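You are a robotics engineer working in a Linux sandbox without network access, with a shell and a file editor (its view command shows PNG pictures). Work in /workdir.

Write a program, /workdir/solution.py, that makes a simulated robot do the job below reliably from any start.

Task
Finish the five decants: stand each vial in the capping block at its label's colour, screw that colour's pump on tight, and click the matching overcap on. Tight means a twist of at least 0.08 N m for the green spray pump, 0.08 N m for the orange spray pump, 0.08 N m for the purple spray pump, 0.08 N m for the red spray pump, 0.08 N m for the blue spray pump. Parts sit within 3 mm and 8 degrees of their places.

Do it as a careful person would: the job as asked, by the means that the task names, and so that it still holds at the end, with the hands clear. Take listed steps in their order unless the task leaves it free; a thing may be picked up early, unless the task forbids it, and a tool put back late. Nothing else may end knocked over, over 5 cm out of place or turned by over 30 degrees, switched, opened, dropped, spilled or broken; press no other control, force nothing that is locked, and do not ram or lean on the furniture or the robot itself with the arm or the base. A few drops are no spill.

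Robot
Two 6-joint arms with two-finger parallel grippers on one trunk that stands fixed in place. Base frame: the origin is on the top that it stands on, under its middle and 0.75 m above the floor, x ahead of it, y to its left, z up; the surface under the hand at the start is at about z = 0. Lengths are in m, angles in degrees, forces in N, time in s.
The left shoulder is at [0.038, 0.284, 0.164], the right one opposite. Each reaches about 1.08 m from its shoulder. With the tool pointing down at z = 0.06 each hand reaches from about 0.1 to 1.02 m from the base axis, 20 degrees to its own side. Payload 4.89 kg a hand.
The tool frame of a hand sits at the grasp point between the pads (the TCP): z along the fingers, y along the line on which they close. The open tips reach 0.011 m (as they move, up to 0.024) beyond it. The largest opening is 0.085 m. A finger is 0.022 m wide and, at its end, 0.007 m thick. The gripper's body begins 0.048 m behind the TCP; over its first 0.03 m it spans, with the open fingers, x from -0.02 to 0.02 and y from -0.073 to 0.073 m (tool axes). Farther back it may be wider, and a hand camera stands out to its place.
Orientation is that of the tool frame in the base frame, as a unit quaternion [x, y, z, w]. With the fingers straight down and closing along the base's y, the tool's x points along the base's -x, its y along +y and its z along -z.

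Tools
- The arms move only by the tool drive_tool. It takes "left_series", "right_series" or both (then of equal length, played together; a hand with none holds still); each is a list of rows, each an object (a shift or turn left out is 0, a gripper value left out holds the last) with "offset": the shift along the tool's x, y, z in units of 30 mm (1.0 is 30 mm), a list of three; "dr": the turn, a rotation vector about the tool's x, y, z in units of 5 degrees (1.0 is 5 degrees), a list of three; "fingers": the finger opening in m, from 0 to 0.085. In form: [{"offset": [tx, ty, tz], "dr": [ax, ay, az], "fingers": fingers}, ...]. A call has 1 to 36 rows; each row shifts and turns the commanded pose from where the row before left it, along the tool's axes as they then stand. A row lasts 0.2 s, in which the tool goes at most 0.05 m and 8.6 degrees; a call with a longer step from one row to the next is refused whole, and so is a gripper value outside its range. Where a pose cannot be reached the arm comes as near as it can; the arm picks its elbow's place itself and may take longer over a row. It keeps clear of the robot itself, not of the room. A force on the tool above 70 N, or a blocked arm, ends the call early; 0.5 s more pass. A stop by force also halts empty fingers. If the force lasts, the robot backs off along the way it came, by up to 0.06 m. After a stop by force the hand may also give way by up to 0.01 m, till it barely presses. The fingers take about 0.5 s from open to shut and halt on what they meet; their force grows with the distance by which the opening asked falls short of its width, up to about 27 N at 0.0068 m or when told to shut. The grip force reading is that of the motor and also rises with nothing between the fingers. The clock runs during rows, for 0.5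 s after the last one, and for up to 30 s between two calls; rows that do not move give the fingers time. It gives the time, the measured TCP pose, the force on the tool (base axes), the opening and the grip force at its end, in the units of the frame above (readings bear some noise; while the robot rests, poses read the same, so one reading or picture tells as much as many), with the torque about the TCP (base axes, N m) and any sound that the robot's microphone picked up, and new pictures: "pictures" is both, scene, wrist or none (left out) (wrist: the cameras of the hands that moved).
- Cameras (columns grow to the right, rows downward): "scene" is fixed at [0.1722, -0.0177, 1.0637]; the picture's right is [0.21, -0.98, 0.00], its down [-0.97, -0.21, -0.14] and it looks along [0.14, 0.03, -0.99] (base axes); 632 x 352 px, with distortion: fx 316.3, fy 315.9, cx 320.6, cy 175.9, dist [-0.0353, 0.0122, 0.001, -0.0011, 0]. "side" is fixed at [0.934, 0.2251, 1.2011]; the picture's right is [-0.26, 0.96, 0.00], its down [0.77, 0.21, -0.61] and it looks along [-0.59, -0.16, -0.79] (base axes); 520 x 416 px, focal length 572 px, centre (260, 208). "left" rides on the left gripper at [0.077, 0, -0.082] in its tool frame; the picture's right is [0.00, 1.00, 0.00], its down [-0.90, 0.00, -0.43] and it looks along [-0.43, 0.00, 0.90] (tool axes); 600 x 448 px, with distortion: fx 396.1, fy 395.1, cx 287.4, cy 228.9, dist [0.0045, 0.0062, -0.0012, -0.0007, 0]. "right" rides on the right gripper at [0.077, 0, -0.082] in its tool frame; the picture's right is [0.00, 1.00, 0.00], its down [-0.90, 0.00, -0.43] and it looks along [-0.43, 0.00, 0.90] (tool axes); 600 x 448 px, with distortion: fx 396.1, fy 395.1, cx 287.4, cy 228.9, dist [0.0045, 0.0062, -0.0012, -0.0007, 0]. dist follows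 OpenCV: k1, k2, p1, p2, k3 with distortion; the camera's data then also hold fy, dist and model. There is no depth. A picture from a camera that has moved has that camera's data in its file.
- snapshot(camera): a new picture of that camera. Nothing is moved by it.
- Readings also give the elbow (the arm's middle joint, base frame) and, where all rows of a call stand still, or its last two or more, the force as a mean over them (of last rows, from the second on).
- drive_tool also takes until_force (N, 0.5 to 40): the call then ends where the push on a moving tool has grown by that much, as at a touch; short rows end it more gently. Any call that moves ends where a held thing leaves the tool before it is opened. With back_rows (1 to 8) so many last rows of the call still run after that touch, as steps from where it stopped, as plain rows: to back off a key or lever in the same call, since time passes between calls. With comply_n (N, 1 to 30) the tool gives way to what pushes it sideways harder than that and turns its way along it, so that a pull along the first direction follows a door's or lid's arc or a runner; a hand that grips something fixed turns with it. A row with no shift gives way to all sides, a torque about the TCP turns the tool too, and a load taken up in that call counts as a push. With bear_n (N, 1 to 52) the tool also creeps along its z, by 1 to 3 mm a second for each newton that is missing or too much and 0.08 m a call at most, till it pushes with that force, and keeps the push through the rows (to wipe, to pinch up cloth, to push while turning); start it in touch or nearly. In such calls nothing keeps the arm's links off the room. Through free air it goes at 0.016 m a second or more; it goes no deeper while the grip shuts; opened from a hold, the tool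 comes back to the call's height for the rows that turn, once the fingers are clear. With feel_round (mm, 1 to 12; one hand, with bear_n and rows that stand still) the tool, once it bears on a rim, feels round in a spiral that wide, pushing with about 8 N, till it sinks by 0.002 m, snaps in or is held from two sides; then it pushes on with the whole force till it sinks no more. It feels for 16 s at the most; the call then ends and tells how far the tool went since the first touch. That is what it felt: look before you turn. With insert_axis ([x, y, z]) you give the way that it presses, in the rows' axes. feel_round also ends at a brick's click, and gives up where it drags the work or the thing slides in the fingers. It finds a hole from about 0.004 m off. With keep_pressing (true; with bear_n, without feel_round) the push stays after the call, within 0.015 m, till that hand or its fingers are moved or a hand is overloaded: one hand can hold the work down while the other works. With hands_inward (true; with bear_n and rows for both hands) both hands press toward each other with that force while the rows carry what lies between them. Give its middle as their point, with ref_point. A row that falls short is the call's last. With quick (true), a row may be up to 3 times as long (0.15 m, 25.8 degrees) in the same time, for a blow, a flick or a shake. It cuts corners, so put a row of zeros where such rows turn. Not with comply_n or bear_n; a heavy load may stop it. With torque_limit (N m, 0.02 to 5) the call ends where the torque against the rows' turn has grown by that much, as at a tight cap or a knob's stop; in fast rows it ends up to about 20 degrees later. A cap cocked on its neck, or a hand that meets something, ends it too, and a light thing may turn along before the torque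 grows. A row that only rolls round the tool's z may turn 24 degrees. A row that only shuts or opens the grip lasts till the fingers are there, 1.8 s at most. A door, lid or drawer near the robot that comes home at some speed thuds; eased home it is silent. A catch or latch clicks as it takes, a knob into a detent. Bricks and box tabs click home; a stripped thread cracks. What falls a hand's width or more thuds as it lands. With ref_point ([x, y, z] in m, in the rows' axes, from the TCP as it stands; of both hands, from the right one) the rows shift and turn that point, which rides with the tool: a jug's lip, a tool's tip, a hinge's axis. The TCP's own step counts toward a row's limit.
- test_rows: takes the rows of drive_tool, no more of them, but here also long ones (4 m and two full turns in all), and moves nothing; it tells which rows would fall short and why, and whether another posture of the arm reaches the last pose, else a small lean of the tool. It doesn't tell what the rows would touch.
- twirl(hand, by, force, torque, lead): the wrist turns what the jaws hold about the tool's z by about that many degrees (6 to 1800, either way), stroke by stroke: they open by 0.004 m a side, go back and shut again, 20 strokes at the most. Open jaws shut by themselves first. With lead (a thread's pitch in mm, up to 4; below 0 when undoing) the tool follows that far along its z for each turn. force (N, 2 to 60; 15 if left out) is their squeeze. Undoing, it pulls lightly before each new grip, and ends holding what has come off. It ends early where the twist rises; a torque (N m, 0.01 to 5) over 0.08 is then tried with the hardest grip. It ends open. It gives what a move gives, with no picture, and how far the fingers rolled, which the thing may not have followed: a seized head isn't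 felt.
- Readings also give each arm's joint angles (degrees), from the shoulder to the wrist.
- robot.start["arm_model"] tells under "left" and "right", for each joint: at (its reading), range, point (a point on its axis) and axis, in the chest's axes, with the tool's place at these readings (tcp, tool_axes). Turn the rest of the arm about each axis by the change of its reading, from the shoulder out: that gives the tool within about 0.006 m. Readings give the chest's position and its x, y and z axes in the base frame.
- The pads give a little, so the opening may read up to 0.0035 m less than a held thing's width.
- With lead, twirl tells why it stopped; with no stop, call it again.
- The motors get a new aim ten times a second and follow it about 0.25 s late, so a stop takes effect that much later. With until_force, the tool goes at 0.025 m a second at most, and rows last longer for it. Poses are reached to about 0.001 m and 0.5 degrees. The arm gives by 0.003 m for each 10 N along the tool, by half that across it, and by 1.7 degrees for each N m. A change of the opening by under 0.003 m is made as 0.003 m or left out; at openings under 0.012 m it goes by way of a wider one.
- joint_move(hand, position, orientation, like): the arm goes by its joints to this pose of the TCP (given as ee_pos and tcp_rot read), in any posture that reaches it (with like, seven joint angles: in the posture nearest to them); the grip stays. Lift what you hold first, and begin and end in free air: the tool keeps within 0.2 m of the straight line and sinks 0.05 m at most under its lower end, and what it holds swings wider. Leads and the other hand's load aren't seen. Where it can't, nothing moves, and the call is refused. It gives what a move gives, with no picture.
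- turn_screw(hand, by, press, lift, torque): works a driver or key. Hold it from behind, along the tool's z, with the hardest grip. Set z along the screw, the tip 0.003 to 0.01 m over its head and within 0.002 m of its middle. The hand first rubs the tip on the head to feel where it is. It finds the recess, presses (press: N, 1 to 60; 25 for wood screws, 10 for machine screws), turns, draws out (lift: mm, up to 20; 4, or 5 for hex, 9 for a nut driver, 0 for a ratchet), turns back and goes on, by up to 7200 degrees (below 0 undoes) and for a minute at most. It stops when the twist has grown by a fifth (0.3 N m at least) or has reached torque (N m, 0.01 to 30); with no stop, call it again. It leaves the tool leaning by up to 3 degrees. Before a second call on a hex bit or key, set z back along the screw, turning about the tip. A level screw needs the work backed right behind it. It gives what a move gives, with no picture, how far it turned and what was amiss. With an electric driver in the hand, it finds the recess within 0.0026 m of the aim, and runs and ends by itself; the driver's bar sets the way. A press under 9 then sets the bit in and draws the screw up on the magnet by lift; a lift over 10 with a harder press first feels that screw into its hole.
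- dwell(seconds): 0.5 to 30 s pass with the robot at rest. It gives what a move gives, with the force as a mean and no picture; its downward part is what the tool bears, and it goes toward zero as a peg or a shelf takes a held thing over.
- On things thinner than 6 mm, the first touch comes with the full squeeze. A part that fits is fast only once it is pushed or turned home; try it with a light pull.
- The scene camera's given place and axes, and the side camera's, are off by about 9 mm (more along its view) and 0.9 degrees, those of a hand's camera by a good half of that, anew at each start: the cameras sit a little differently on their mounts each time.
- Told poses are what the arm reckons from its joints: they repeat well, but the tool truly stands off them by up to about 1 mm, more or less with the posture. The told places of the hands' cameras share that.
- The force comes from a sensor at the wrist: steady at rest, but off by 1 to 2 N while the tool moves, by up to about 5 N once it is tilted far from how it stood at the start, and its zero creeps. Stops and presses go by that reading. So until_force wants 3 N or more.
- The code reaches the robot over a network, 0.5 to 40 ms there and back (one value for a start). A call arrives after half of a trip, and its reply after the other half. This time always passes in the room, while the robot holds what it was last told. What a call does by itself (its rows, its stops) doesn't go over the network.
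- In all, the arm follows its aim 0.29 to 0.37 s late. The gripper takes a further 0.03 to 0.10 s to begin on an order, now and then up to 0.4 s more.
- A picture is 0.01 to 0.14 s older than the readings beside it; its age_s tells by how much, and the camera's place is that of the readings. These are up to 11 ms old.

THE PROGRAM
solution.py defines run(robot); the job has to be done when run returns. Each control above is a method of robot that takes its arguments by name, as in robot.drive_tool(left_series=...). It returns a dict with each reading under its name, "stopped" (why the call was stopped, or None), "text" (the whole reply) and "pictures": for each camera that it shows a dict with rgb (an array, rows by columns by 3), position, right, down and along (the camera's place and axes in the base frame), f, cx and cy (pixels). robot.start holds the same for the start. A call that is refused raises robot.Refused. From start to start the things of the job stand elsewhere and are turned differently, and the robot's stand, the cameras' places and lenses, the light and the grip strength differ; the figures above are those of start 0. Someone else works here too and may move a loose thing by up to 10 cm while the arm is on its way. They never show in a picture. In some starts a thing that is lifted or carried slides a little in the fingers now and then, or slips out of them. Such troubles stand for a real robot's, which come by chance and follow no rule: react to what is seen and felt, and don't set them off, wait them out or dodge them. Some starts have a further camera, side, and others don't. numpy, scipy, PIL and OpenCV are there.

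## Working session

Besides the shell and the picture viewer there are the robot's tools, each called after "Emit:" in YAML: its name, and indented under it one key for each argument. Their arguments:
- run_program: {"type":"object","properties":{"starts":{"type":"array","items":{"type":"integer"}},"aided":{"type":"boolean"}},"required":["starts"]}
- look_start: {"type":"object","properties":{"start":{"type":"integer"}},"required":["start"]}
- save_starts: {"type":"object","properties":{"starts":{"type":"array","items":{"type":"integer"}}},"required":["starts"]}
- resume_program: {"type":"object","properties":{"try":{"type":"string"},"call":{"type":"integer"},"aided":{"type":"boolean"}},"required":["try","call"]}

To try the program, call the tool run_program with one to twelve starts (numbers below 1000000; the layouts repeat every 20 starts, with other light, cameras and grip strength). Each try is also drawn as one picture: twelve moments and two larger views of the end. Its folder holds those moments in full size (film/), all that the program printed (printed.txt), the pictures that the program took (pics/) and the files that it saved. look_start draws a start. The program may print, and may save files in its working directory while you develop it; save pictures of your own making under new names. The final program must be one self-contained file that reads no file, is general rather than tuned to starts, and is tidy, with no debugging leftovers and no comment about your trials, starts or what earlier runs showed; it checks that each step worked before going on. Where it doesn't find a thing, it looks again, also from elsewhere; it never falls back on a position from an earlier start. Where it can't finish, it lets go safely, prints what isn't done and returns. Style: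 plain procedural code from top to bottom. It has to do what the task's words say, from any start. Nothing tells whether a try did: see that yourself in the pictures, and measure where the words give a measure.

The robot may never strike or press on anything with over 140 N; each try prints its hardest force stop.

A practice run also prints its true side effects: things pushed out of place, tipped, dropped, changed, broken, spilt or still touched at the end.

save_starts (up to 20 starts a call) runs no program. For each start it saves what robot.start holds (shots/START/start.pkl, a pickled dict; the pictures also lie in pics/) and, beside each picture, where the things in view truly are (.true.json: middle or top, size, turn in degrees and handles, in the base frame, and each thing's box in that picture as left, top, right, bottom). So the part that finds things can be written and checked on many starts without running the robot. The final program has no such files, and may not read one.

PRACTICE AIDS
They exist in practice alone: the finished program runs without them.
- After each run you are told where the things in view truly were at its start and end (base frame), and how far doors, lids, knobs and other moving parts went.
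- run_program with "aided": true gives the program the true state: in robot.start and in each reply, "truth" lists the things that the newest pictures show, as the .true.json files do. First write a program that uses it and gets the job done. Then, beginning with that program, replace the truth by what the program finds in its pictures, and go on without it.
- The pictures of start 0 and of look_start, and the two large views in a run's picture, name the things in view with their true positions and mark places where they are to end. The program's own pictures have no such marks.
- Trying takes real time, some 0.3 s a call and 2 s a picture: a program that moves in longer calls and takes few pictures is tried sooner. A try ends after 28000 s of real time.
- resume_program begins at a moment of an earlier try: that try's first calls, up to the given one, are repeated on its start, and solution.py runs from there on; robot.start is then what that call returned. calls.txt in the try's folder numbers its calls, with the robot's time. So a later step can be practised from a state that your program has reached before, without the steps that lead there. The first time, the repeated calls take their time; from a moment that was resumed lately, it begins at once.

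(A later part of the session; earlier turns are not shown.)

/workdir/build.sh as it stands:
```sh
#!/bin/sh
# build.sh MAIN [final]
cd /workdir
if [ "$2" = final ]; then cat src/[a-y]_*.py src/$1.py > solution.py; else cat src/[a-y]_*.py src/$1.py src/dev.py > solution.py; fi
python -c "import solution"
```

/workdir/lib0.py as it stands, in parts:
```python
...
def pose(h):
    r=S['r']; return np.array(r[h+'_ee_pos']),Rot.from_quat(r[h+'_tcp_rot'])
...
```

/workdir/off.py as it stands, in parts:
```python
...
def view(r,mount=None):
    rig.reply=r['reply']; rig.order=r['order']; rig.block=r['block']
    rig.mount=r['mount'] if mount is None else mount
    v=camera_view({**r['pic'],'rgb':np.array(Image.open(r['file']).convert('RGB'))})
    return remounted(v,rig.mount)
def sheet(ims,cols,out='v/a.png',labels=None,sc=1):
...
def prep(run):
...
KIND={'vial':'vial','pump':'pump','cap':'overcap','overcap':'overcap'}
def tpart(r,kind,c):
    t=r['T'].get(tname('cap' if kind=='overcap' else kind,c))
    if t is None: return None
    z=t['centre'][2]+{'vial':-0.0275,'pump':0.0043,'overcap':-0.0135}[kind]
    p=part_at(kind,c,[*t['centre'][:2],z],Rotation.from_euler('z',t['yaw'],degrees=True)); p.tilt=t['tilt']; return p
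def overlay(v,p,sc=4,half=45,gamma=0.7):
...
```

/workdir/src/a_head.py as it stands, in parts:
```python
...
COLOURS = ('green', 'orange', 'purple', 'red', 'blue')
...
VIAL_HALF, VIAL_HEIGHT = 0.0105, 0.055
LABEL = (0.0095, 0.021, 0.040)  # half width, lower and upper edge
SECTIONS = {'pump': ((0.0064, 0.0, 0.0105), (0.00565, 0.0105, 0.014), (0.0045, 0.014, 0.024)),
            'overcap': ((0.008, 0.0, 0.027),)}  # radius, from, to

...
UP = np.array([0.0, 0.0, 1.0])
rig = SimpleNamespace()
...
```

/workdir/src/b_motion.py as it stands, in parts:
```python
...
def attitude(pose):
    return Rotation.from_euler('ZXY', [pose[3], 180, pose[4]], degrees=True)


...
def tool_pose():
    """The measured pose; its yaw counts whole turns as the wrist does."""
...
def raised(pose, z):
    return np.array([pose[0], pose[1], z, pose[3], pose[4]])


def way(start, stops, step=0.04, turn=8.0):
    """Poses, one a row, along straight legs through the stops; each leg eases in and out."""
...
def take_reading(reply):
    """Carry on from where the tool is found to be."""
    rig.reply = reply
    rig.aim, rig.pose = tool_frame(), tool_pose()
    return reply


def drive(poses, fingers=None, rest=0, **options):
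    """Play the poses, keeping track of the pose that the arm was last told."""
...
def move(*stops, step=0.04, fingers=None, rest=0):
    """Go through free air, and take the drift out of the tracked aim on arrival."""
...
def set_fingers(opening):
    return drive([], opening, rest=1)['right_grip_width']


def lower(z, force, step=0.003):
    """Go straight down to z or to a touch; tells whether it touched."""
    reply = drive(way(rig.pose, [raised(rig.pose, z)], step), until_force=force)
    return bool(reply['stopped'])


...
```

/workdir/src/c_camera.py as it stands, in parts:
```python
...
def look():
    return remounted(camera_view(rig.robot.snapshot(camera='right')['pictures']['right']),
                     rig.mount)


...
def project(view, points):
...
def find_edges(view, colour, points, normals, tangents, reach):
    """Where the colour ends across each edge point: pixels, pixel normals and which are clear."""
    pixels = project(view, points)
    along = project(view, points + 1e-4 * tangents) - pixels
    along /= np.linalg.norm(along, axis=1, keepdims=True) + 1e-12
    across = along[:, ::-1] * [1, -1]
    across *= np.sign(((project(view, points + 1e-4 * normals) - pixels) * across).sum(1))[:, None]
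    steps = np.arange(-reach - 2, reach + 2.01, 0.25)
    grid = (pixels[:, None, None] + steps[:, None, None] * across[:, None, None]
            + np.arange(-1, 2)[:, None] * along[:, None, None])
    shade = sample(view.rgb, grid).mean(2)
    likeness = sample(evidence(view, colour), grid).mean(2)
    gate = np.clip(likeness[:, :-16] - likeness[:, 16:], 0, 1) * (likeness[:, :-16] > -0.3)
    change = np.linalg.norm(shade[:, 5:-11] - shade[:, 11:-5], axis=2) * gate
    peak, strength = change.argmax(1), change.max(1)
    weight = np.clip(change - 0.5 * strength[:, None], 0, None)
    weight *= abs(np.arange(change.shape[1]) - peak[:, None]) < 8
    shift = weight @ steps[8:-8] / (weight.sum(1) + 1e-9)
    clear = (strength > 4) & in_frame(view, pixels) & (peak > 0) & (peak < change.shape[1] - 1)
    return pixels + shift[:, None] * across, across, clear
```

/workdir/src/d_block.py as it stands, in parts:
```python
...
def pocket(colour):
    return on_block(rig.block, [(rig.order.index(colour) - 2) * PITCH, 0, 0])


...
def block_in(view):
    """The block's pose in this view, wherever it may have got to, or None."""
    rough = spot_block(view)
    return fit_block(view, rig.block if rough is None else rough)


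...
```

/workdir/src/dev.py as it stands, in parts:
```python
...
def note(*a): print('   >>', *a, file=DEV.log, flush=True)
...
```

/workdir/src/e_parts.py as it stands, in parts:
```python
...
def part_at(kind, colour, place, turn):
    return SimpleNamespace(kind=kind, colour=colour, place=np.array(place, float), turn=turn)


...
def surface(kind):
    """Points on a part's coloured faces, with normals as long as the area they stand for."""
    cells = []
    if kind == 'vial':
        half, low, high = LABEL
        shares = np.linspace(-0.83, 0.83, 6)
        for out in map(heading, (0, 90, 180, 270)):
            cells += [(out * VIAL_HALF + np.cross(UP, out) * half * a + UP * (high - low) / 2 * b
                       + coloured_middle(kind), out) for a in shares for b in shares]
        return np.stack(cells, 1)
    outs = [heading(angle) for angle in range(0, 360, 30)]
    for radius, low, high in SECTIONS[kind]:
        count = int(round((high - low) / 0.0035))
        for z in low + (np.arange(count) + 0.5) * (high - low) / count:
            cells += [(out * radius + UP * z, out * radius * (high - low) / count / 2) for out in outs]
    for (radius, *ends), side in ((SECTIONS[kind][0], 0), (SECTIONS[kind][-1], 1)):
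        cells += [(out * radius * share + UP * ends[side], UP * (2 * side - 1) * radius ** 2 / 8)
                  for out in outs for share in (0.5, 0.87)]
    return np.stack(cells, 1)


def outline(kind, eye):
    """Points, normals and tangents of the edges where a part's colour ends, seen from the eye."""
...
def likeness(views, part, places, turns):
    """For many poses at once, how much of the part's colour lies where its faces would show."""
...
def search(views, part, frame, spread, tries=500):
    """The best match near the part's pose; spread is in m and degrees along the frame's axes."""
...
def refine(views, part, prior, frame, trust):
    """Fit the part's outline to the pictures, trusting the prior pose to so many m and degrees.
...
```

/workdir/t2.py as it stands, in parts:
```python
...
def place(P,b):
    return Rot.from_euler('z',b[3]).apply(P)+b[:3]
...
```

View /workdir/v/a.png

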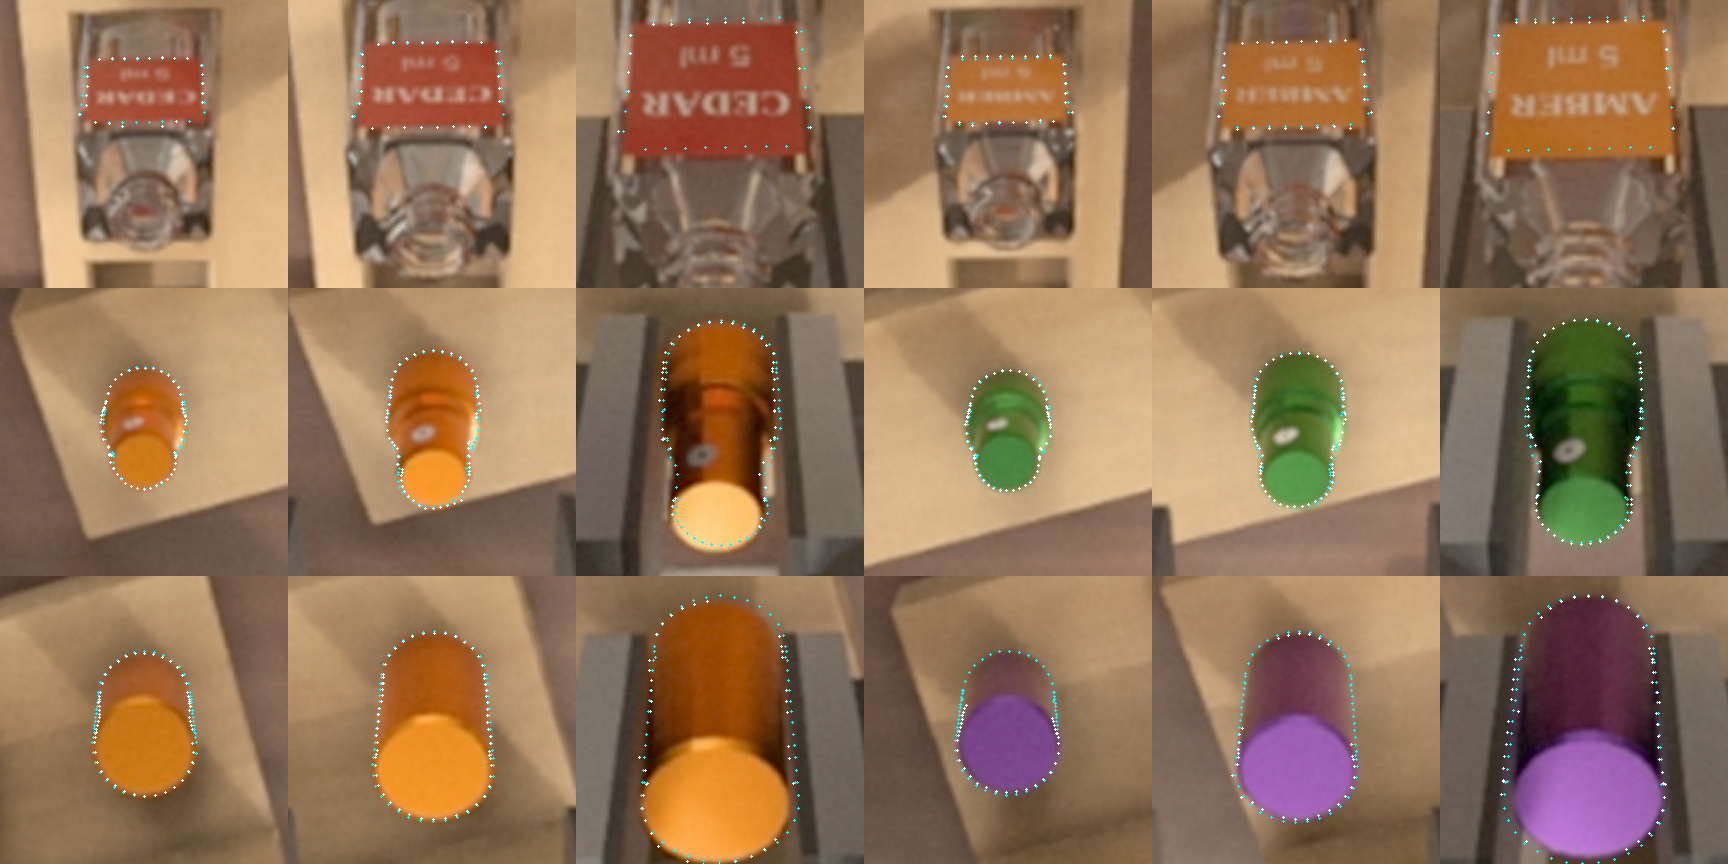

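```bash
cd /workdir; python - <<'E'
s=open('src/c_camera.py').read()
s=s.replace("    gate = np.clip(likeness[:, :-16] - likeness[:, 16:], 0, 1) * (likeness[:, :-16] > -0.3)\n","    gate = np.clip(0.2 + likeness[:, :-16] - likeness[:, 16:], 0, 1)\n")
s=s.replace("clear = (strength > 4)","clear = (strength > 3)")
open('src/c_camera.py','w').write(s)
E
./build.sh z_aided; cat > t8.py <<'E'
from off import *
from scipy.sparse import lil_matrix
kind=sys.argv[1]; K=KIND[kind]
def morph(P,g):
    P=P.copy()
    if K=='vial':
        h,lo,hi=S.LABEL; xy=P[:,:2]; face=np.isclose(abs(xy),VIAL_HALF)
        P[:,:2]=np.where(face,xy*(VIAL_HALF+g[3])/VIAL_HALF,xy*(h+g[0])/h); P[:,2]=lo+g[1]+(P[:,2]-lo)*(hi+g[2]-lo-g[1])/(hi-lo); return P
    rr=np.hypot(P[:,0],P[:,1]); Q=P.copy()
    for i,(r,lo,hi) in enumerate(S.SECTIONS[K]):
        m=np.isclose(rr,r); Q[m,:2]*=(r+g[2*i])/r; dl=g[2*i-1] if i else g[-1]; Q[m,2]=lo+dl+(P[m,2]-lo)*(hi+g[2*i+1]-lo-dl)/(hi-lo)
    return Q
ng=4 if K=='vial' else 2*len(SECTIONS[K])+1
for runs in (('12',),('13.2',),('13.3',),('13.5',),('13.6',)):
  objs=[]
  for run in runs:
    R=prep(run)
    for c in COLOURS:
        rs=[r for r in R if r['tag'] in('survey',f'view {kind} {c}',f'hover {kind} {c}') or (kind!='vial' and r['tag'].startswith((f'hover {kind}')))]
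        rs=[r for r in rs if tpart(r,K,c) is not None]
        if not rs: continue
        t=tpart(rs[0],K,c); rs=[r for r in rs if np.linalg.norm(tpart(r,K,c).place-t.place)<0.0005]
        t.place[2]={'vial':round(t.place[2]/0.006)*0.006,'pump':0.0403,'overcap':0.020}[K]
        vs=[view(r) for r in rs]; vs=[v for v in vs if project(v,t.place)[1]<270]
        if len(vs)<3: continue
        q=refine(vs,t,t,I,np.array([.01,.01,.0003,.1,.1,10]))
        E=[]
        for v in vs:
            P,N,T=outline(K,q.turn.inv().apply(v.place-q.place))
            if len(P):
                px,ac,ok=find_edges(v,c,q.turn.apply(P)+q.place,q.turn.apply(N),q.turn.apply(T),2.5); E.append((v,P[ok],px[ok],ac[ok]))
        objs.append((t,q,E))
  if not objs: continue
  def f(x):
    g=x[:ng]*1e-3; out=[]
    for i,(t,q,E) in enumerate(objs):
        d=x[ng+3*i:ng+3*i+3]; pl=np.array([q.place[0]+d[0]*1e-3,q.place[1]+d[1]*1e-3,t.place[2]]); tu=Rotation.from_euler('z',d[2],degrees=True)*q.turn
        out+=[((project(v,tu.apply(morph(P,g))+pl)-px)*ac).sum(1) for v,P,px,ac in E]
    return np.concatenate(out+[x*0.05])
  s=least_squares(f,np.zeros(ng+3*len(objs)),loss='cauchy',f_scale=0.4,max_nfev=25)
  print(runs,len(objs),'g',s.x[:ng],'med',np.median(abs(s.fun)).round(2),'xy',np.mean([(q.place-t.place)[:2]*1e3+s.x[ng+3*i:ng+3*i+2] for i,(t,q,E) in enumerate(objs)],0))
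E
for k in vial pump cap; do echo $k; python t8.py $k; done
```

```text
vial
('12',) 5 g [-0.22  0.    1.45 -1.16] med 0.43 xy [-1.44 -0.44]
('13.2',) 5 g [-0.4   3.69  4.12  0.3 ] med 0.37 xy [0.26 0.04]
('13.3',) 5 g [-0.46  3.64  3.93  0.25] med 0.32 xy [-0.35  0.08]
('13.5',) 5 g [-0.45  2.76  2.94 -0.16] med 0.42 xy [-0.4   0.08]
('13.6',) 5 g [-0.42  3.93  5.58  0.2 ] med 0.31 xy [0.66 0.99]
pump
('12',) 5 g [ 0.06 -1.08  0.14 -1.53  0.15 -0.96 -0.81] med 0.23 xy [-1.79 -0.1 ]
('13.2',) 5 g [ 0.07 -3.02 -0.3  -1.04  0.2  -2.24 -1.75] med 0.17 xy [ 0.79 -0.49]
('13.3',) 5 g [-0.03 -0.8  -0.14 -0.87  0.12 -0.74 -0.38] med 0.35 xy [-0.29  0.07]
('13.5',) 5 g [ 0.08 -1.03  0.03 -1.11  0.19 -0.89 -0.61] med 0.29 xy [-0.12  0.28]
('13.6',) 5 g [-0.03  0.99  0.21 -0.37  0.11  0.44  1.4 ] med 0.18 xy [0.02 0.53]
cap
('12',) 5 g [-0.19  0.11  1.22] med 0.29 xy [-1.42 -0.3 ]
('13.2',) 5 g [-0.19 -2.29 -2.33] med 0.25 xy [ 0.1  -0.51]
('13.3',) 5 g [-0.25 -0.74 -0.93] med 0.34 xy [0.06 0.02]
('13.5',) 5 g [-0.23 -1.01 -0.86] med 0.41 xy [-0.43  0.46]
('13.6',) 5 g [-0.3   1.02  1.1 ] med 0.29 xy [0.39 0.1 ]
```

```bash
cd /workdir; sed -i 's/^LABEL = (0.0095, 0.021, 0.040)/LABEL = (0.0091, 0.0240, 0.0435)/; s/((0.008, 0.0, 0.027),)/((0.0078, 0.0, 0.027),)/' src/a_head.py; ./build.sh z_aided; cat > t9.py <<'E'
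from off import *
src=open('t8.py').read(); exec(src[src.index("kind=sys"):src.index("for runs in")])
for run in ('12','13.2','13.3','13.5'):
    R=prep(run); E=[]
    for r in R:
        if not r['tag'].startswith(('after','over','near','loose','view pump','view cap')): continue
        v=view(r); b=block_in(v)
        if b is None: continue
        rig.block=b
        for c in COLOURS:
            t=tpart(r,K,c)
            if t is None or t.tilt>2 or np.linalg.norm((t.place-pocket(c))[:2])>0.003 or t.place[2]>0.0635: continue
            if K=='vial' and t.place[2]>0.014: continue
            if K=='pump' and (tpart(r,'overcap',c) is not None and np.linalg.norm((tpart(r,'overcap',c).place-t.place)[:2])<0.005): continue
            p=part_at(K,c,pocket(c)+UP*{'vial':-0.020,'pump':0.028,'overcap':0.028}[K],Rotation.from_euler('z',b[3],degrees=True))
            if project(v,p.place+UP*0.03)[1]>280: continue
            P,N,T=outline(K,p.turn.inv().apply(v.place-p.place))
            if len(P):
                px,ac,ok=find_edges(v,c,p.turn.apply(P)+p.place,p.turn.apply(N),p.turn.apply(T),3); E.append((v,p,P[ok],px[ok],ac[ok]))
    if not E: continue
    f=lambda g:np.concatenate([((project(v,p.turn.apply(morph(P,g*1e-3))+p.place)-px)*ac).sum(1) for v,p,P,px,ac in E]+[g*0.1])
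    s=least_squares(f,np.zeros(ng),loss='cauchy',f_scale=0.5,max_nfev=25); print(run,len(E),s.x,np.median(abs(s.fun)).round(2))
E
for k in vial pump cap; do echo $k; python t9.py $k; done
```

```text
vial
12 45 [ 0.17 -0.51 -0.85 -0.38] 0.61
13.2 4 [0.04 0.12 1.01 0.35] 0.44
13.3 153 [-0.06  0.29  0.42  0.  ] 0.59
13.5 126 [ 0.09 -0.04 -0.06  0.08] 0.66
pump
13.3 65 [-0.05 -1.5  -0.76  1.03  0.01 -0.8  -0.84] 0.52
13.5 63 [ 0.02 -1.28 -0.26  0.73  0.07 -1.07 -1.05] 0.45
cap
13.3 12 [-0.05 -0.44  0.51] 0.4
13.5 5 [ 0.1  -0.97  0.45] 0.44
```

```bash
cd /workdir; sed -i 's/^LABEL = (0.0091, 0.0240, 0.0435)/LABEL = (0.0091, 0.0240, 0.0436)/; s/((0.0078, 0.0, 0.027),)/((0.0079, 0.0, 0.0262), (0.0072, 0.0262, 0.027))/; s/((0.0064, 0.0, 0.0105), (0.00565, 0.0105, 0.014), (0.0045, 0.014, 0.024))/((0.0064, 0.0, 0.0102), (0.0055, 0.0102, 0.0145), (0.0046, 0.0145, 0.024))/' src/a_head.py; sed -i 's/count = int(round((high - low) \/ 0.0035))/count = int(np.ceil((high - low) \/ 0.004))/' src/e_parts.py; ./build.sh z_aided; cat > t10.py <<'E'
from off import *
kind=sys.argv[1]; K=KIND[kind]; ims=[]
for run in sys.argv[2:]:
    R=prep(run); A=[]
    for c in COLOURS:
        i=[k for k,r in enumerate(R) if r['tag']==f'held {kind} {c}']
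        if not i: continue
        line=[]
        for r in R[i[0]:i[0]+4]:
            v=view(r); t=tpart(r,K,c)
            if t is None or r['reply']['right_grip_width']<0.005: continue
            yaw=tool_pose()[3]; F=Rotation.from_euler('z',yaw,degrees=True)
            pr=part_at(K,c,v.tcp-UP*{'vial':0.056,'pump':0.0262,'overcap':0.034}[K],F)
            p=search([v],pr,F,np.array([.002,.001,.018,.5,3,.5]))
            q=refine([v],p,pr,F,np.array([.005,.002,.01,1,5,2]))
            e=F.inv().apply(q.place-v.tcp)*1e3; te=F.inv().apply(t.place-v.tcp)*1e3; a=F.inv().apply(q.turn.apply(UP))
            line.append(f"{e[0]:5.1f}{e[1]:5.1f}{e[2]:6.1f} t{np.degrees(a[0]):4.1f} s{q.support:.1f}"); A.append([*(e-te),np.degrees(a[0])])
            if r is R[i[0]+3] or r is R[i[0]+1]: ims.append(overlay(v,q,2,60))
        print(run,c[:3],' |'.join(line),'truth',te.round(1))
    if A: print('   mean',np.median(A,0),'sd',np.std(A,0))
sheet(ims,8)
E
python t10.py vial 12 13.2 13.3 13.5;  python t10.py cap 13.3 13.5; python t10.py pump 12 13.3 13.5
```

```text
12 gre  -0.8  0.1 -57.5 t 0.9 s0.9 | -0.1 -0.1 -56.0 t 1.6 s0.8 | -0.6 -0.1 -56.7 t 1.4 s0.9 | -0.4 -0.1 -56.8 t 1.4 s0.8 truth [ -1.2   0.8 -56.6]
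12 ora   0.1 -0.0 -55.9 t 1.8 s0.9 |  0.1  0.2 -56.3 t 1.4 s0.9 | -0.5 -0.1 -57.4 t 0.9 s0.9 | -0.4 -0.0 -57.2 t 1.0 s0.9 truth [ -0.1   0.8 -56.1]
12 pur  -0.8 -0.2 -57.9 t 1.0 s0.9 | -0.3 -0.3 -57.2 t 1.1 s0.9 | -0.5  0.2 -57.6 t 1.2 s0.9 | -0.3  0.2 -57.3 t 1.4 s0.8 truth [ -0.5   1.1 -57. ]
12 red  -1.0 -0.1 -56.5 t 1.0 s0.9 |  0.8 -0.2 -53.0 t 3.1 s0.8 | -0.1 -0.1 -55.3 t 1.4 s0.9 | -0.6 -0.0 -55.1 t 2.2 s0.9 truth [ -0.9   0.8 -55.7]
12 blu  -0.8 -0.2 -58.0 t 1.3 s0.9 |  0.0 -0.4 -56.7 t 2.0 s0.8 |  0.0 -0.5 -56.8 t 1.7 s0.9 |  0.0 -0.4 -57.2 t 1.5 s0.8 truth [  0.5   0.5 -56.5]
   mean [ 0.05 -1.   -0.59  1.4 ] sd [0.67 0.39 1.01 0.51]
13.2 gre  -0.4 -0.3 -54.6 t 2.3 s0.8 | -1.2  0.1 -55.6 t 1.7 s0.9 |  0.4 -0.2 -52.7 t 3.5 s0.9 |  0.4 -0.0 -52.8 t 3.4 s0.9 truth [ -0.7  -0.1 -56.4]
13.2 ora  -2.2 -0.1 -55.4 t 2.1 s0.9 | -1.5  0.2 -54.8 t 2.1 s1.0 | -2.9  0.3 -57.3 t 0.6 s1.0 | -2.8  0.2 -56.4 t 1.6 s1.0 truth [ -1.3  -0.3 -56.6]
13.3 gre  -0.8 -0.1 -36.5 t-4.8 s0.9 | -1.1 -0.0 -36.7 t-3.4 s0.9 | -1.0 -0.3 -36.9 t-3.9 s0.9 | -1.1 -0.3 -37.1 t-4.4 s0.9 truth [  0.4   0.1 -33.5]
13.3 ora  -2.2  0.0 -37.6 t-6.4 s0.8 | -2.6  0.2 -38.4 t-6.6 s0.8 | -3.0  0.1 -38.9 t-5.4 s1.0 | -0.1  1.8 -51.8 t 0.1 s0.4 truth [ -0.9  -0.2 -33.7]
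13.3 pur  -1.4 -0.0 -37.0 t-4.0 s0.9 | -1.7  0.1 -37.9 t-4.3 s0.8 | -1.3  0.2 -37.7 t-4.5 s0.8 | -1.1  0.1 -36.9 t-3.9 s0.8 truth [ -0.2   0.2 -34.2]
13.3 red  -1.7  0.0 -36.5 t-4.1 s0.8 | -2.1  0.0 -37.3 t-4.1 s0.8 | -2.4  0.2 -38.1 t-5.6 s0.9 | -2.3  0.1 -37.6 t-5.0 s0.9 truth [  0.    0.1 -33.7]
13.3 blu  -2.5 -0.2 -37.3 t-5.0 s0.9 | -2.1 -0.1 -36.3 t-2.5 s0.9 | -2.2 -0.3 -36.6 t-4.1 s0.8 | -1.3 -0.4 -35.2 t-2.2 s0.8 truth [ -0.4  -0.3 -33.3]
   mean [-1.51 -0.02 -3.74 -4.24] sd [0.71 0.51 3.24 1.46]
13.5 gre   1.3 -0.9 -32.8 t 0.5 s0.9 |  0.5 -0.7 -34.7 t-1.8 s0.9 |  0.5 -0.5 -34.9 t-2.7 s1.0 |  0.2 -0.6 -35.2 t-2.8 s1.0 truth [  0.7  -0.1 -33.5]
13.5 ora  -0.2 -0.4 -36.0 t-4.4 s0.8 | -0.7 -0.4 -36.9 t-5.3 s0.8 | -0.9 -0.3 -36.8 t-4.2 s0.9 | -0.5 -0.5 -36.8 t-5.5 s0.8 truth [  0.1   0.2 -33.3]
13.5 pur  -0.6 -0.6 -36.8 t-4.9 s0.8 | -0.7 -0.4 -37.0 t-4.7 s0.9 | -0.5 -0.6 -36.5 t-5.4 s0.7 | -0.5 -0.8 -36.4 t-4.0 s0.9 truth [  0.7  -0.1 -34.1]
13.5 red   0.1 -0.7 -36.1 t-3.7 s0.8 |  0.2 -0.6 -36.2 t-3.6 s0.8 | -0.0 -0.4 -36.4 t-4.1 s0.8 |  0.1 -0.5 -36.3 t-3.5 s0.7 truth [  1.3   0.1 -33.5]
13.5 blu   1.6 -0.9 -33.3 t 1.3 s0.7 |  0.2 -0.6 -36.3 t-2.7 s0.8 |  0.2 -0.5 -36.0 t-2.3 s0.7 |  0.0 -0.4 -36.0 t-2.2 s0.8 truth [  0.9  -0.2 -34.2]
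   mean [-0.78 -0.48 -2.63 -3.68] sd [0.61 0.33 1.11 1.77]
12 gre   2.0  0.1 -27.9 t-0.6 s0.9 |  2.2 -0.2 -27.5 t 0.2 s0.9 |  2.1 -0.2 -27.3 t 0.2 s0.9 |  2.2 -0.2 -27.3 t-0.5 s0.9 truth [  1.2   0.7 -25.7]
   mean [ 1.32 -0.74 -1.18 -0.16] sd [0.24 0.49 0.35 0.36]
13.3 gre   0.2 -0.0 -28.1 t-0.5 s0.9 | -0.4 -0.0 -29.2 t-1.6 s0.9 | -0.1 -0.1 -28.3 t-0.1 s0.9 | -0.0 -0.0 -29.0 t-0.9 s0.9 truth [ -0.1   0.3 -27. ]
13.3 ora  -1.0 -0.1 -29.3 t-4.2 s0.9 | -1.8 -0.2 -30.0 t-2.7 s0.9 | -1.5 -0.2 -29.8 t-2.5 s0.9 | -1.5 -0.3 -29.9 t-3.2 s0.8 truth [ -0.5   0.2 -26.6]
13.3 pur  -0.8 -0.0 -28.6 t-2.4 s0.9 | -1.4 -0.1 -29.9 t-4.1 s0.9 | -2.1 -0.1 -30.6 t-4.3 s0.9 | -0.9  0.0 -29.2 t-2.0 s0.9 truth [ -0.9   0.7 -25.8]
13.3 red  -0.9 -0.1 -29.1 t-3.4 s0.9 | -1.3 -0.0 -29.7 t-3.5 s0.9 | -0.2  0.0 -28.4 t-0.9 s0.9 | -1.0 -0.1 -28.9 t-1.2 s0.8 truth [ -0.1   0.1 -25.5]
13.3 blu  -1.7  0.0 -29.9 t-3.8 s0.9 | -0.7 -0.1 -28.1 t-1.1 s0.9 | -1.6 -0.3 -29.4 t-1.8 s0.9 | -1.8  0.1 -29.9 t-2.1 s0.9 truth [ -0.3  -0.1 -26.7]
   mean [-0.93 -0.05 -3.25 -2.25] sd [0.63 0.25 0.88 1.27]
13.5 gre   1.1 -0.6 -27.0 t-0.1 s0.9 |  1.1 -0.6 -26.8 t-0.3 s0.9 |  0.9 -0.2 -27.1 t-0.6 s0.9 |  1.4 -0.1 -26.4 t 0.5 s0.9 truth [  0.9   0.1 -26.1]
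13.5 ora   0.1 -0.6 -28.0 t-2.1 s0.8 | -0.2 -0.6 -27.9 t-1.7 s0.9 |  0.9 -0.1 -26.1 t 1.0 s0.9 |  0.8  0.0 -26.2 t 0.9 s0.9 truth [  0.3   0.6 -26.1]
13.5 pur   0.3 -0.4 -26.8 t-0.5 s0.9 | -0.1 -0.3 -27.3 t-1.5 s0.7 |  0.4  0.1 -26.2 t 0.5 s0.9 |  0.3  0.0 -26.3 t 0.7 s0.9 truth [  0.3   0.4 -25.9]
13.5 red   0.1 -0.3 -28.9 t-2.2 s0.8 |  0.3 -0.5 -28.4 t-1.6 s0.9 |  1.2 -0.5 -26.8 t 0.6 s0.9 |  1.6 -0.2 -26.3 t 0.9 s0.8 truth [  0.3   0.2 -26.6]
13.5 blu  -0.0 -0.5 -27.6 t-1.6 s0.9 |  1.2 -0.4 -25.8 t 1.1 s0.8 |  0.7 -0.1 -26.2 t 1.1 s0.8 |  0.6 -0.1 -26.3 t 1.1 s0.8 truth [  0.4  -0.1 -26. ]
   mean [ 0.47 -0.46 -0.45  0.19] sd [0.43 0.24 0.69 1.15]Traceback (most recent call last):
  File "/workdir/t10.py", line 18, in <module>
    if r is R[i[0]+3] or r is R[i[0]+1]: ims.append(overlay(v,q,2,60))
            ~^^^^^^^^
IndexError: list index out of range
```

View /workdir/v/a.png

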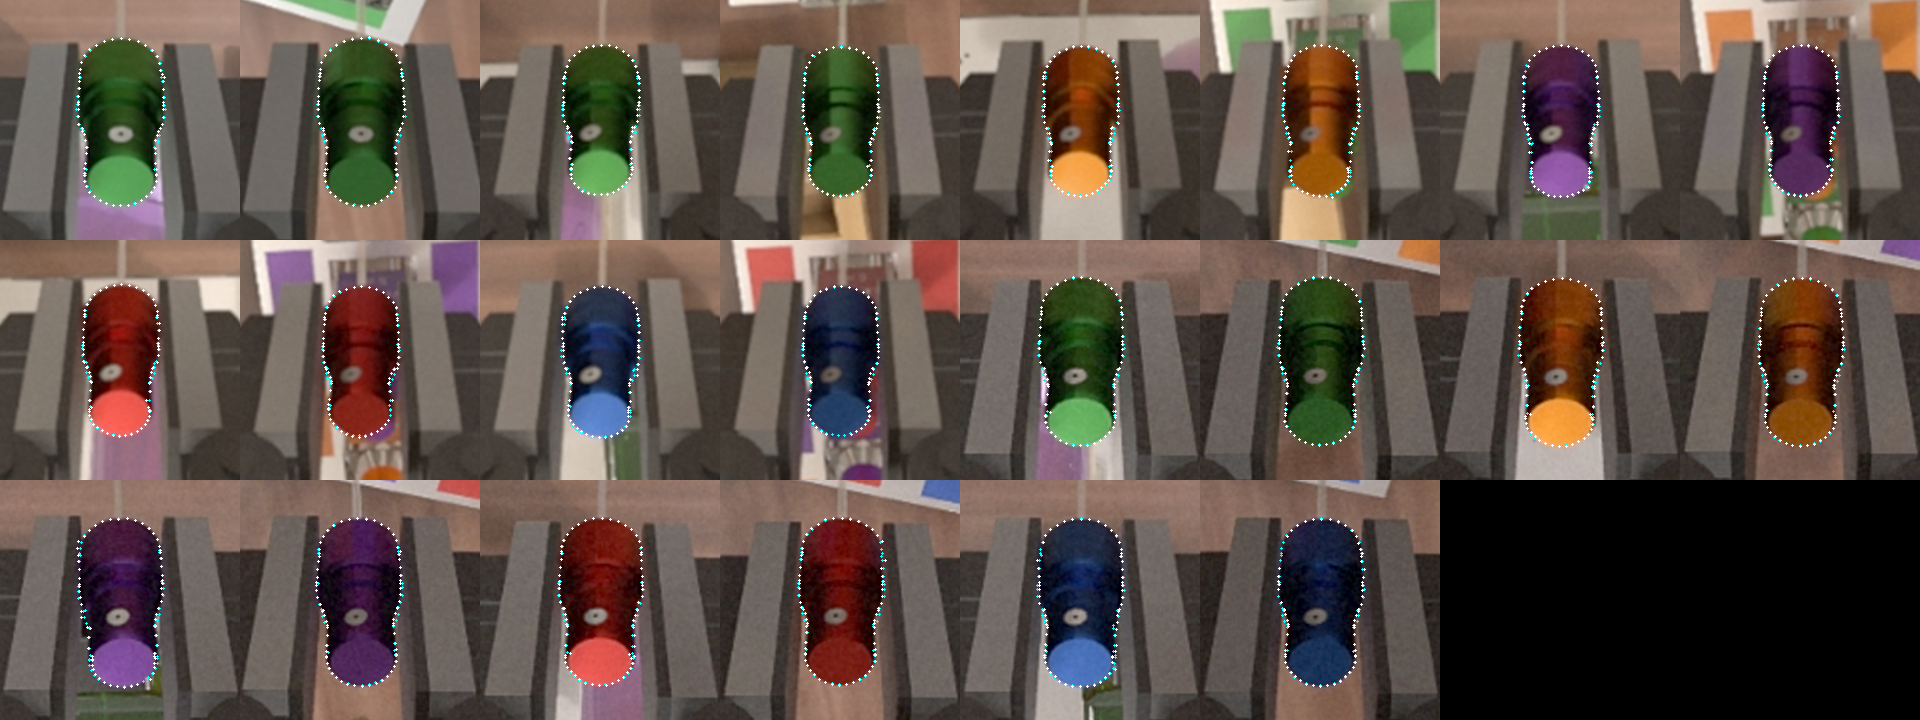

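```bash
cd /workdir; sed -n '/pic near pump green/,/twirl/p' runs/013_start3/log.txt | cut -c1-170; cat > src/z_exp.py <<'E'
def run(robot):
    rig.robot = robot; take_reading(robot.start); rig.mount = np.zeros(6); rig.cast = np.zeros(2)
    home = rig.pose.copy()
    for k in range(3):
        drive(way(rig.pose, [rig.pose - [0, 0, 0, 112, 0]]), bear_n=3, torque_limit=0.05)
        set_fingers(0.021)
        move(raised(home, rig.pose[2]))
        look()
        set_fingers(0.0)
    for k in range(26):
        drive(way(rig.pose, [rig.pose - [0, 0, 0, 3, 0]]), rest=2)
        if k % 3 == 0: look()
        if 'heard' in rig.reply['text']: break
    set_fingers(0.021); look()
E
./build.sh z_exp
```

```text
#203 pic near pump green
      T green spray pump [243, 176, 100] 6.0 0 rel[0.3, 0.0, -31.3]
#204 162s drive {'until_force': 3} [242.8,176.0,94.2] yaw=260.0 z=[0.1,-0.2] F=[-0.5,0.2,2.1] Tz=0.01 w=12.9 stopped in row 12 (right hand): the force on the tool changed
#205 pic stuck pump green
      T green spray pump [243, 175, 63] 6.0 0 rel[0.2, -1.0, -31.2]
#206 179s drive {'bear_n': 6,'feel_round': 3} [244.0,175.6,88.1] yaw=258.8 z=[-0.4,-0.3] F=[-3.7,2.4,7.2] Tz=0.03 w=12.9  ['the right tool went since the first touch: [0.
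#207 pic felt pump green
      T citrus decant vial [244, 175, 40] -97.0 1 rel[0.0, -0.6, -48.1]
      T green spray pump [244, 175, 58] 5.0 1 rel[0.0, -0.6, -30.1]
#209 182s drive {'bear_n': 4} [244.0,175.2,87.5] yaw=150.1 z=[-0.3,0.2] F=[-1.7,2.8,2.8] Tz=0.01 w=12.9  
#210 214s twirl {'by': 400,'force': 15,'torque': 0.1,'lead': 1.5} [243.6,175.1,86.2] yaw=256.0 z=[-0.0,-0.9] F=[0.0,0.3,-0.4] Tz=0.0 w=21.3 the twist at the wrist rose to
```

Emit:
resume_program:
  try: "013_start3"
  call: 207
  aided: true

```text
start 3: the program ran to its end; ended at 241 s after 52 calls; force stops 0; side effects: none; picture: runs/015_start3/film.png
truly, at the start (base frame, m): capping block middle [0.232, 0.091, 0.016], turned -97.0 degrees; citrus decant vial middle [0.331, 0.363, 0.034], turned -94.0 degrees; amber decant vial middle [0.278, 0.285, 0.034], turned -94.0 degrees; violet decant vial middle [0.324, 0.255, 0.034], turned -94.0 degrees; cedar decant vial middle [0.328, 0.309, 0.034], turned -94.0 degrees; marine decant vial middle [0.198, 0.294, 0.028], turned 63.0 degrees; green spray pump middle [0.28, -0.139, 0.036], turned -74.0 degrees; green overcap middle [0.242, -0.189, 0.034], turned -74.0 degrees; orange spray pump middle [0.3, -0.211, 0.036], turned -74.0 degrees; orange overcap middle [0.211, -0.082, 0.034], turned -74.0 degrees; purple spray pump middle [0.259, -0.068, 0.036], turned -74.0 degrees; purple overcap middle [0.252, -0.224, 0.034], turned -74.0 degrees; red spray pump middle [0.29, -0.175, 0.036], turned -74.0 degrees; red overcap middle [0.221, -0.118, 0.034], turned -74.0 degrees; blue spray pump middle [0.269, -0.104, 0.036], turned -74.0 degrees; blue overcap middle [0.232, -0.153, 0.034], turned -74.0 degrees
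truly, at the end (base frame, m): capping block middle [0.233, 0.091, 0.016], turned -98.0 degrees; citrus decant vial middle [0.245, 0.176, 0.04], turned -100.0 degrees; amber decant vial middle [0.239, 0.134, 0.04], turned -98.0 degrees; violet decant vial middle [0.234, 0.091, 0.04], turned -98.0 degrees; cedar decant vial middle [0.228, 0.049, 0.04], turned -98.0 degrees; marine decant vial middle [0.222, 0.006, 0.04], turned 82.0 degrees; green spray pump middle [0.245, 0.176, 0.056], turned 3.0 degrees; green overcap middle [0.242, -0.189, 0.034], turned -74.0 degrees; orange spray pump middle [0.3, -0.211, 0.036], turned -74.0 degrees; orange overcap middle [0.211, -0.082, 0.034], turned -74.0 degrees; purple spray pump middle [0.259, -0.068, 0.036], turned -74.0 degrees; purple overcap middle [0.252, -0.224, 0.034], turned -74.0 degrees; red spray pump middle [0.29, -0.175, 0.036], turned -74.0 degrees; red overcap middle [0.221, -0.118, 0.034], turned -74.0 degrees; blue spray pump middle [0.269, -0.104, 0.036], turned -74.0 degrees; blue overcap middle [0.232, -0.153, 0.034], turned -74.0 degrees
```

```bash
cd /workdir; sed -n '/^#1 /,$p' runs/015*/log.txt | grep -v pic | cut -c1-150 | sed 's/drive//; s/ z=.*F=/ F=/'
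```

```text
#1 182s  {'bear_n': 3,'torque_limit': 0.05} [243.8,175.1,87.6] yaw=148.0 F=[-1.8,3.0,3.3] Tz=0.01 w=12.9  
#2 184s   [243.7,175.2,87.6] yaw=148.0 F=[0.0,0.2,0.4] Tz=0.0 w=21.3  
#3 187s   [245.0,174.0,86.5] yaw=258.7 F=[-0.3,0.7,-0.4] Tz=0.0 w=21.3  
      T green spray pump [244, 176, 57] -106.0 0 rel[-1.0, 2.0, -29.5]
#5 188s   [244.8,174.0,86.6] yaw=258.7 F=[-0.9,0.5,0.2] Tz=0.03 w=13.6  
#6 192s  {'bear_n': 3,'torque_limit': 0.05} [243.8,175.2,85.8] yaw=146.9 F=[-2.2,-0.2,3.5] Tz=0.03 w=13.3  
#7 194s   [243.7,175.2,85.8] yaw=146.9 F=[0.3,0.1,0.2] Tz=0.02 w=21.3  
#8 197s   [244.6,175.2,85.0] yaw=259.0 F=[0.1,0.2,0.2] Tz=0.02 w=21.3  
      T green spray pump [243, 176, 57] 140.0 0 rel[-1.6, 0.8, -28.0]
#10 198s   [244.6,175.2,85.0] yaw=259.0 F=[-0.1,0.4,0.5] Tz=0.02 w=13.6  
#11 202s  {'bear_n': 3,'torque_limit': 0.05} [243.9,175.0,84.2] yaw=146.6 F=[-2.7,2.0,1.3] Tz=0.04 w=13.3  
#12 203s   [244.4,174.8,83.9] yaw=146.6 F=[-0.2,0.4,0.3] Tz=0.0 w=21.3  
#13 207s   [244.7,174.7,83.9] yaw=258.8 F=[0.0,-0.2,0.4] Tz=0.01 w=21.3  
      T green spray pump [243, 176, 56] 29.0 0 rel[-1.7, 1.3, -27.9]
#15 208s   [244.3,174.7,84.2] yaw=258.8 F=[-2.4,0.3,1.1] Tz=-0.01 w=13.3  
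#16 209s   [244.0,174.5,84.2] yaw=256.2 F=[-2.1,1.2,0.3] Tz=0.05 w=13.3  
      T green spray pump [244, 176, 56] 26.0 2 rel[0.0, 1.5, -28.2]
#18 210s   [243.7,174.6,84.1] yaw=253.2 F=[-1.8,0.4,0.4] Tz=0.06 w=13.3  
#19 212s   [243.8,174.6,84.1] yaw=250.1 F=[-3.6,0.5,0.3] Tz=0.09 w=13.3  
#20 213s   [243.2,174.7,83.8] yaw=247.2 F=[-3.5,0.8,0.4] Tz=0.1 w=13.3  
      T citrus decant vial [243, 176, 40] -100.0 1 rel[-0.2, 1.3, -43.8]
      T green spray pump [244, 176, 56] 18.0 1 rel[0.8, 1.3, -27.8]
#22 214s   [243.3,174.9,83.8] yaw=244.3 F=[-3.6,0.5,0.7] Tz=0.1 w=13.3  
#23 215s   [243.2,175.0,83.7] yaw=241.2 F=[-3.7,0.5,0.5] Tz=0.11 w=13.3  
#24 216s   [243.2,175.1,83.7] yaw=238.4 F=[-3.7,0.6,0.2] Tz=0.11 w=12.9  
      T green spray pump [244, 176, 56] 12.0 1 rel[0.8, 0.9, -27.7]
#26 218s   [243.1,175.2,83.7] yaw=235.3 F=[-4.1,0.7,0.6] Tz=0.15 w=12.9  
#27 219s   [243.1,175.4,83.9] yaw=232.3 F=[-3.6,-0.1,0.8] Tz=0.14 w=12.9  
#28 220s   [243.1,175.1,83.9] yaw=229.2 F=[-3.2,3.0,0.6] Tz=0.16 w=12.9  
      T green spray pump [244, 176, 56] 5.0 1 rel[0.9, 0.9, -27.9]
#30 221s   [243.3,175.5,83.9] yaw=226.4 F=[-3.8,0.5,0.2] Tz=0.17 w=12.9  
#31 222s   [243.5,175.2,84.0] yaw=223.6 F=[-3.3,1.7,0.2] Tz=0.17 w=13.3  
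#32 224s   [243.5,175.3,84.1] yaw=220.2 F=[-1.2,2.8,-0.4] Tz=0.21 w=13.3  
      T green spray pump [244, 176, 56] 1.0 0 rel[0.5, 0.7, -28.1]
#34 225s   [243.4,175.3,84.1] yaw=217.3 F=[-0.8,0.9,0.3] Tz=0.21 w=13.3  
#35 226s   [243.9,175.8,84.3] yaw=214.3 F=[-2.9,1.0,0.4] Tz=0.2 w=13.3  
#36 227s   [243.6,175.4,84.3] yaw=211.2 F=[-1.8,2.9,0.3] Tz=0.13 w=13.3  
#38 228s   [243.4,175.7,84.2] yaw=208.0 F=[-0.7,2.0,0.3] Tz=0.11 w=13.3  
#39 230s   [243.7,175.4,84.2] yaw=205.1 F=[-2.4,2.9,0.0] Tz=0.11 w=13.3  
#40 231s   [243.4,175.5,84.1] yaw=202.0 F=[-1.1,1.4,0.3] Tz=0.09 w=13.3  
#42 232s   [243.9,175.8,84.1] yaw=199.0 F=[-2.5,1.1,0.4] Tz=0.13 w=13.3  
#43 233s   [243.5,175.5,84.1] yaw=196.3 F=[-1.4,3.4,0.3] Tz=0.15 w=12.9  
#44 234s   [243.8,175.7,84.1] yaw=193.3 F=[-1.1,4.0,0.5] Tz=0.19 w=13.3  
#46 236s   [243.5,175.9,84.1] yaw=190.4 F=[-1.0,1.8,0.7] Tz=0.2 w=13.3  
#47 237s   [243.8,175.6,84.1] yaw=187.2 F=[-1.5,3.4,0.4] Tz=0.2 w=13.3  
#48 238s   [243.6,175.7,84.1] yaw=184.2 F=[-0.4,4.2,0.4] Tz=0.17 w=13.3  
      T citrus decant vial [245, 176, 40] -101.0 1 rel[1.4, 0.3, -44.1]
#50 239s   [243.4,175.6,84.1] yaw=181.3 F=[-0.5,3.5,0.2] Tz=0.15 w=13.3  
#51 241s   [244.4,175.4,83.9] yaw=180.8 F=[0.1,0.0,0.3] Tz=0.0 w=21.3  
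   >> real time 67 cpu 1
```

```bash
cd /workdir; grep -c stuck runs/013_start[35]/log.txt; grep -o "heard[^']*" runs/013_start[35]/log.txt | sort | uniq -c; cat > src/z_exp.py <<'E'
def run(robot):
    rig.robot = robot; take_reading(robot.start); rig.mount = np.zeros(6); rig.cast = np.zeros(2)
    axis = attitude(rig.pose).inv().apply(-UP).tolist()
    look()
    drive([], rest=2, bear_n=4, feel_round=2, insert_axis=axis); look()
    lower(0.06, 5); look()
    set_fingers(0.036); move(raised(rig.pose, 0.13)); look()
    out = []
    for d in ([1, 0, 0], [0, 1, 0]):
        base = np.array(rig.reply['right_ee_pos']); tot = np.zeros(3); line = []
        for s in (1, 1, 1, 1, -1, -1, -1, -1, -1, -1, 1, 1, 1):
            tot += np.array(d) * s * 0.0004
            drive([rig.pose + np.r_[np.array(d) * s * 0.0004, 0, 0]])
            line.append('%.1f:%s' % (tot @ d * 1e3, np.round((np.array(rig.reply['right_ee_pos']) - base)[:2] * 1e3, 1).tolist()))
        note(' '.join(line).replace(', ', ','))
E
./build.sh z_exp
```

```text
runs/013_start3/log.txt:2
runs/013_start5/log.txt:2
      5 runs/013_start3/log.txt:heard: snap
      4 runs/013_start5/log.txt:heard: snap
```

Emit:
resume_program:
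  try: "013_start2"
  call: 104
  aided: true

```text
start 2: the program ran to its end; ended at 125 s after 34 calls; force stops 0; side effects: none; picture: runs/016_start2/film.png
truly, at the start (base frame, m): capping block middle [0.236, 0.089, 0.016], turned -102.0 degrees; citrus decant vial middle [0.252, 0.357, 0.034], turned -108.0 degrees; amber decant vial middle [0.181, 0.295, 0.034], turned -108.0 degrees; violet decant vial middle [0.218, 0.255, 0.034], turned -108.0 degrees; cedar decant vial middle [0.235, 0.306, 0.034], turned -108.0 degrees; marine decant vial middle [0.198, 0.347, 0.034], turned -108.0 degrees; green spray pump middle [0.305, -0.161, 0.036], turned -85.0 degrees; green overcap middle [0.259, -0.202, 0.034], turned -85.0 degrees; orange spray pump middle [0.311, -0.235, 0.036], turned -85.0 degrees; orange overcap middle [0.25, -0.092, 0.034], turned -85.0 degrees; purple spray pump middle [0.299, -0.088, 0.036], turned -85.0 degrees; purple overcap middle [0.262, -0.239, 0.034], turned -85.0 degrees; red spray pump middle [0.308, -0.198, 0.036], turned -85.0 degrees; red overcap middle [0.253, -0.128, 0.034], turned -85.0 degrees; blue spray pump middle [0.302, -0.124, 0.036], turned -85.0 degrees; blue overcap middle [0.256, -0.165, 0.034], turned -85.0 degrees
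truly, at the end (base frame, m): capping block middle [0.236, 0.089, 0.016], turned -102.0 degrees; citrus decant vial middle [0.254, 0.173, 0.04], turned -102.0 degrees; amber decant vial middle [0.244, 0.131, 0.04], turned -102.0 degrees; violet decant vial middle [0.218, 0.255, 0.034], turned -108.0 degrees; cedar decant vial middle [0.235, 0.306, 0.034], turned -108.0 degrees; marine decant vial middle [0.198, 0.347, 0.034], turned -108.0 degrees; green spray pump middle [0.305, -0.161, 0.036], turned -85.0 degrees; green overcap middle [0.259, -0.202, 0.034], turned -85.0 degrees; orange spray pump middle [0.311, -0.235, 0.036], turned -85.0 degrees; orange overcap middle [0.25, -0.092, 0.034], turned -85.0 degrees; purple spray pump middle [0.299, -0.088, 0.036], turned -85.0 degrees; purple overcap middle [0.262, -0.239, 0.034], turned -85.0 degrees; red spray pump middle [0.308, -0.198, 0.036], turned -85.0 degrees; red overcap middle [0.253, -0.128, 0.034], turned -85.0 degrees; blue spray pump middle [0.302, -0.124, 0.036], turned -85.0 degrees; blue overcap middle [0.256, -0.165, 0.034], turned -85.0 degrees
```

```bash
cd /workdir; sed -n '/^#1 /,/^#9 /p' runs/016*/log.txt | grep -v pic | cut -c1-330 | sed 's/drive//'; grep ">>" runs/016*/log.txt
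```

```text
#2 97s  {'bear_n': 4,'feel_round': 2,'insert_axis': [0.26752115417043476,-1.3877787807814457e-16,0.9635519872177726]} [243.9,130.5,68.3] yaw=258.6 z=[3.4,14.7] F=[-0.2,-0.7,0.6] Tz=-0.02 w=20.7 stopped in row 2 (right hand): it sank and bears again,or is held from two sides; the commanded pose is now the measured one ['the 
      T amber decant vial [244, 131, 40] -102.0 1 rel[0.1, 0.5, -28.3]
#4 99s  {'until_force': 5} [244.4,130.4,68.2] yaw=258.4 z=[2.9,14.6] F=[-0.6,-1.0,1.3] Tz=-0.01 w=20.7 stopped in row 3 (right hand): the force on the tool changed by as much as was asked; the commanded pose now lies on the row's line,as far along as the tool got 
#6 100s   [244.4,130.3,68.1] yaw=258.4 z=[2.9,14.6] F=[-0.8,-1.1,-0.1] Tz=-0.02 w=36.4  
#7 101s   [243.9,130.0,129.8] yaw=258.4 z=[2.9,14.6] F=[-0.5,-1.6,-0.8] Tz=-0.01 w=36.4  
#9 102s   [243.9,130.0,129.9] yaw=258.4 z=[2.9,14.6] F=[-0.6,-1.2,-0.9] Tz=-0.02 w=36.4  
   >> 0.4:[0.0,0.0] 0.8:[0.9,0.7] 1.2:[1.6,0.2] 1.6:[1.6,0.2] 1.2:[1.6,0.2] 0.8:[1.0,0.9] 0.4:[1.0,0.9] 0.0:[0.2,0.2] -0.4:[0.2,0.2] -0.8:[-0.6,0.8] -0.4:[-0.5,0.8] 0.0:[0.3,0.1] 0.4:[0.2,0.1]
   >> 0.4:[0.9,0.7] 0.8:[0.9,0.7] 1.2:[0.0,1.5] 1.6:[0.0,1.5] 1.2:[0.0,1.5] 0.8:[0.0,1.5] 0.4:[0.9,0.7] 0.0:[0.8,0.7] -0.4:[0.1,0.0] -0.8:[0.9,-0.6] -0.4:[0.9,-0.6] 0.0:[0.0,-0.1] 0.4:[0.3,0.5]
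   >> real time 25 cpu 1
```

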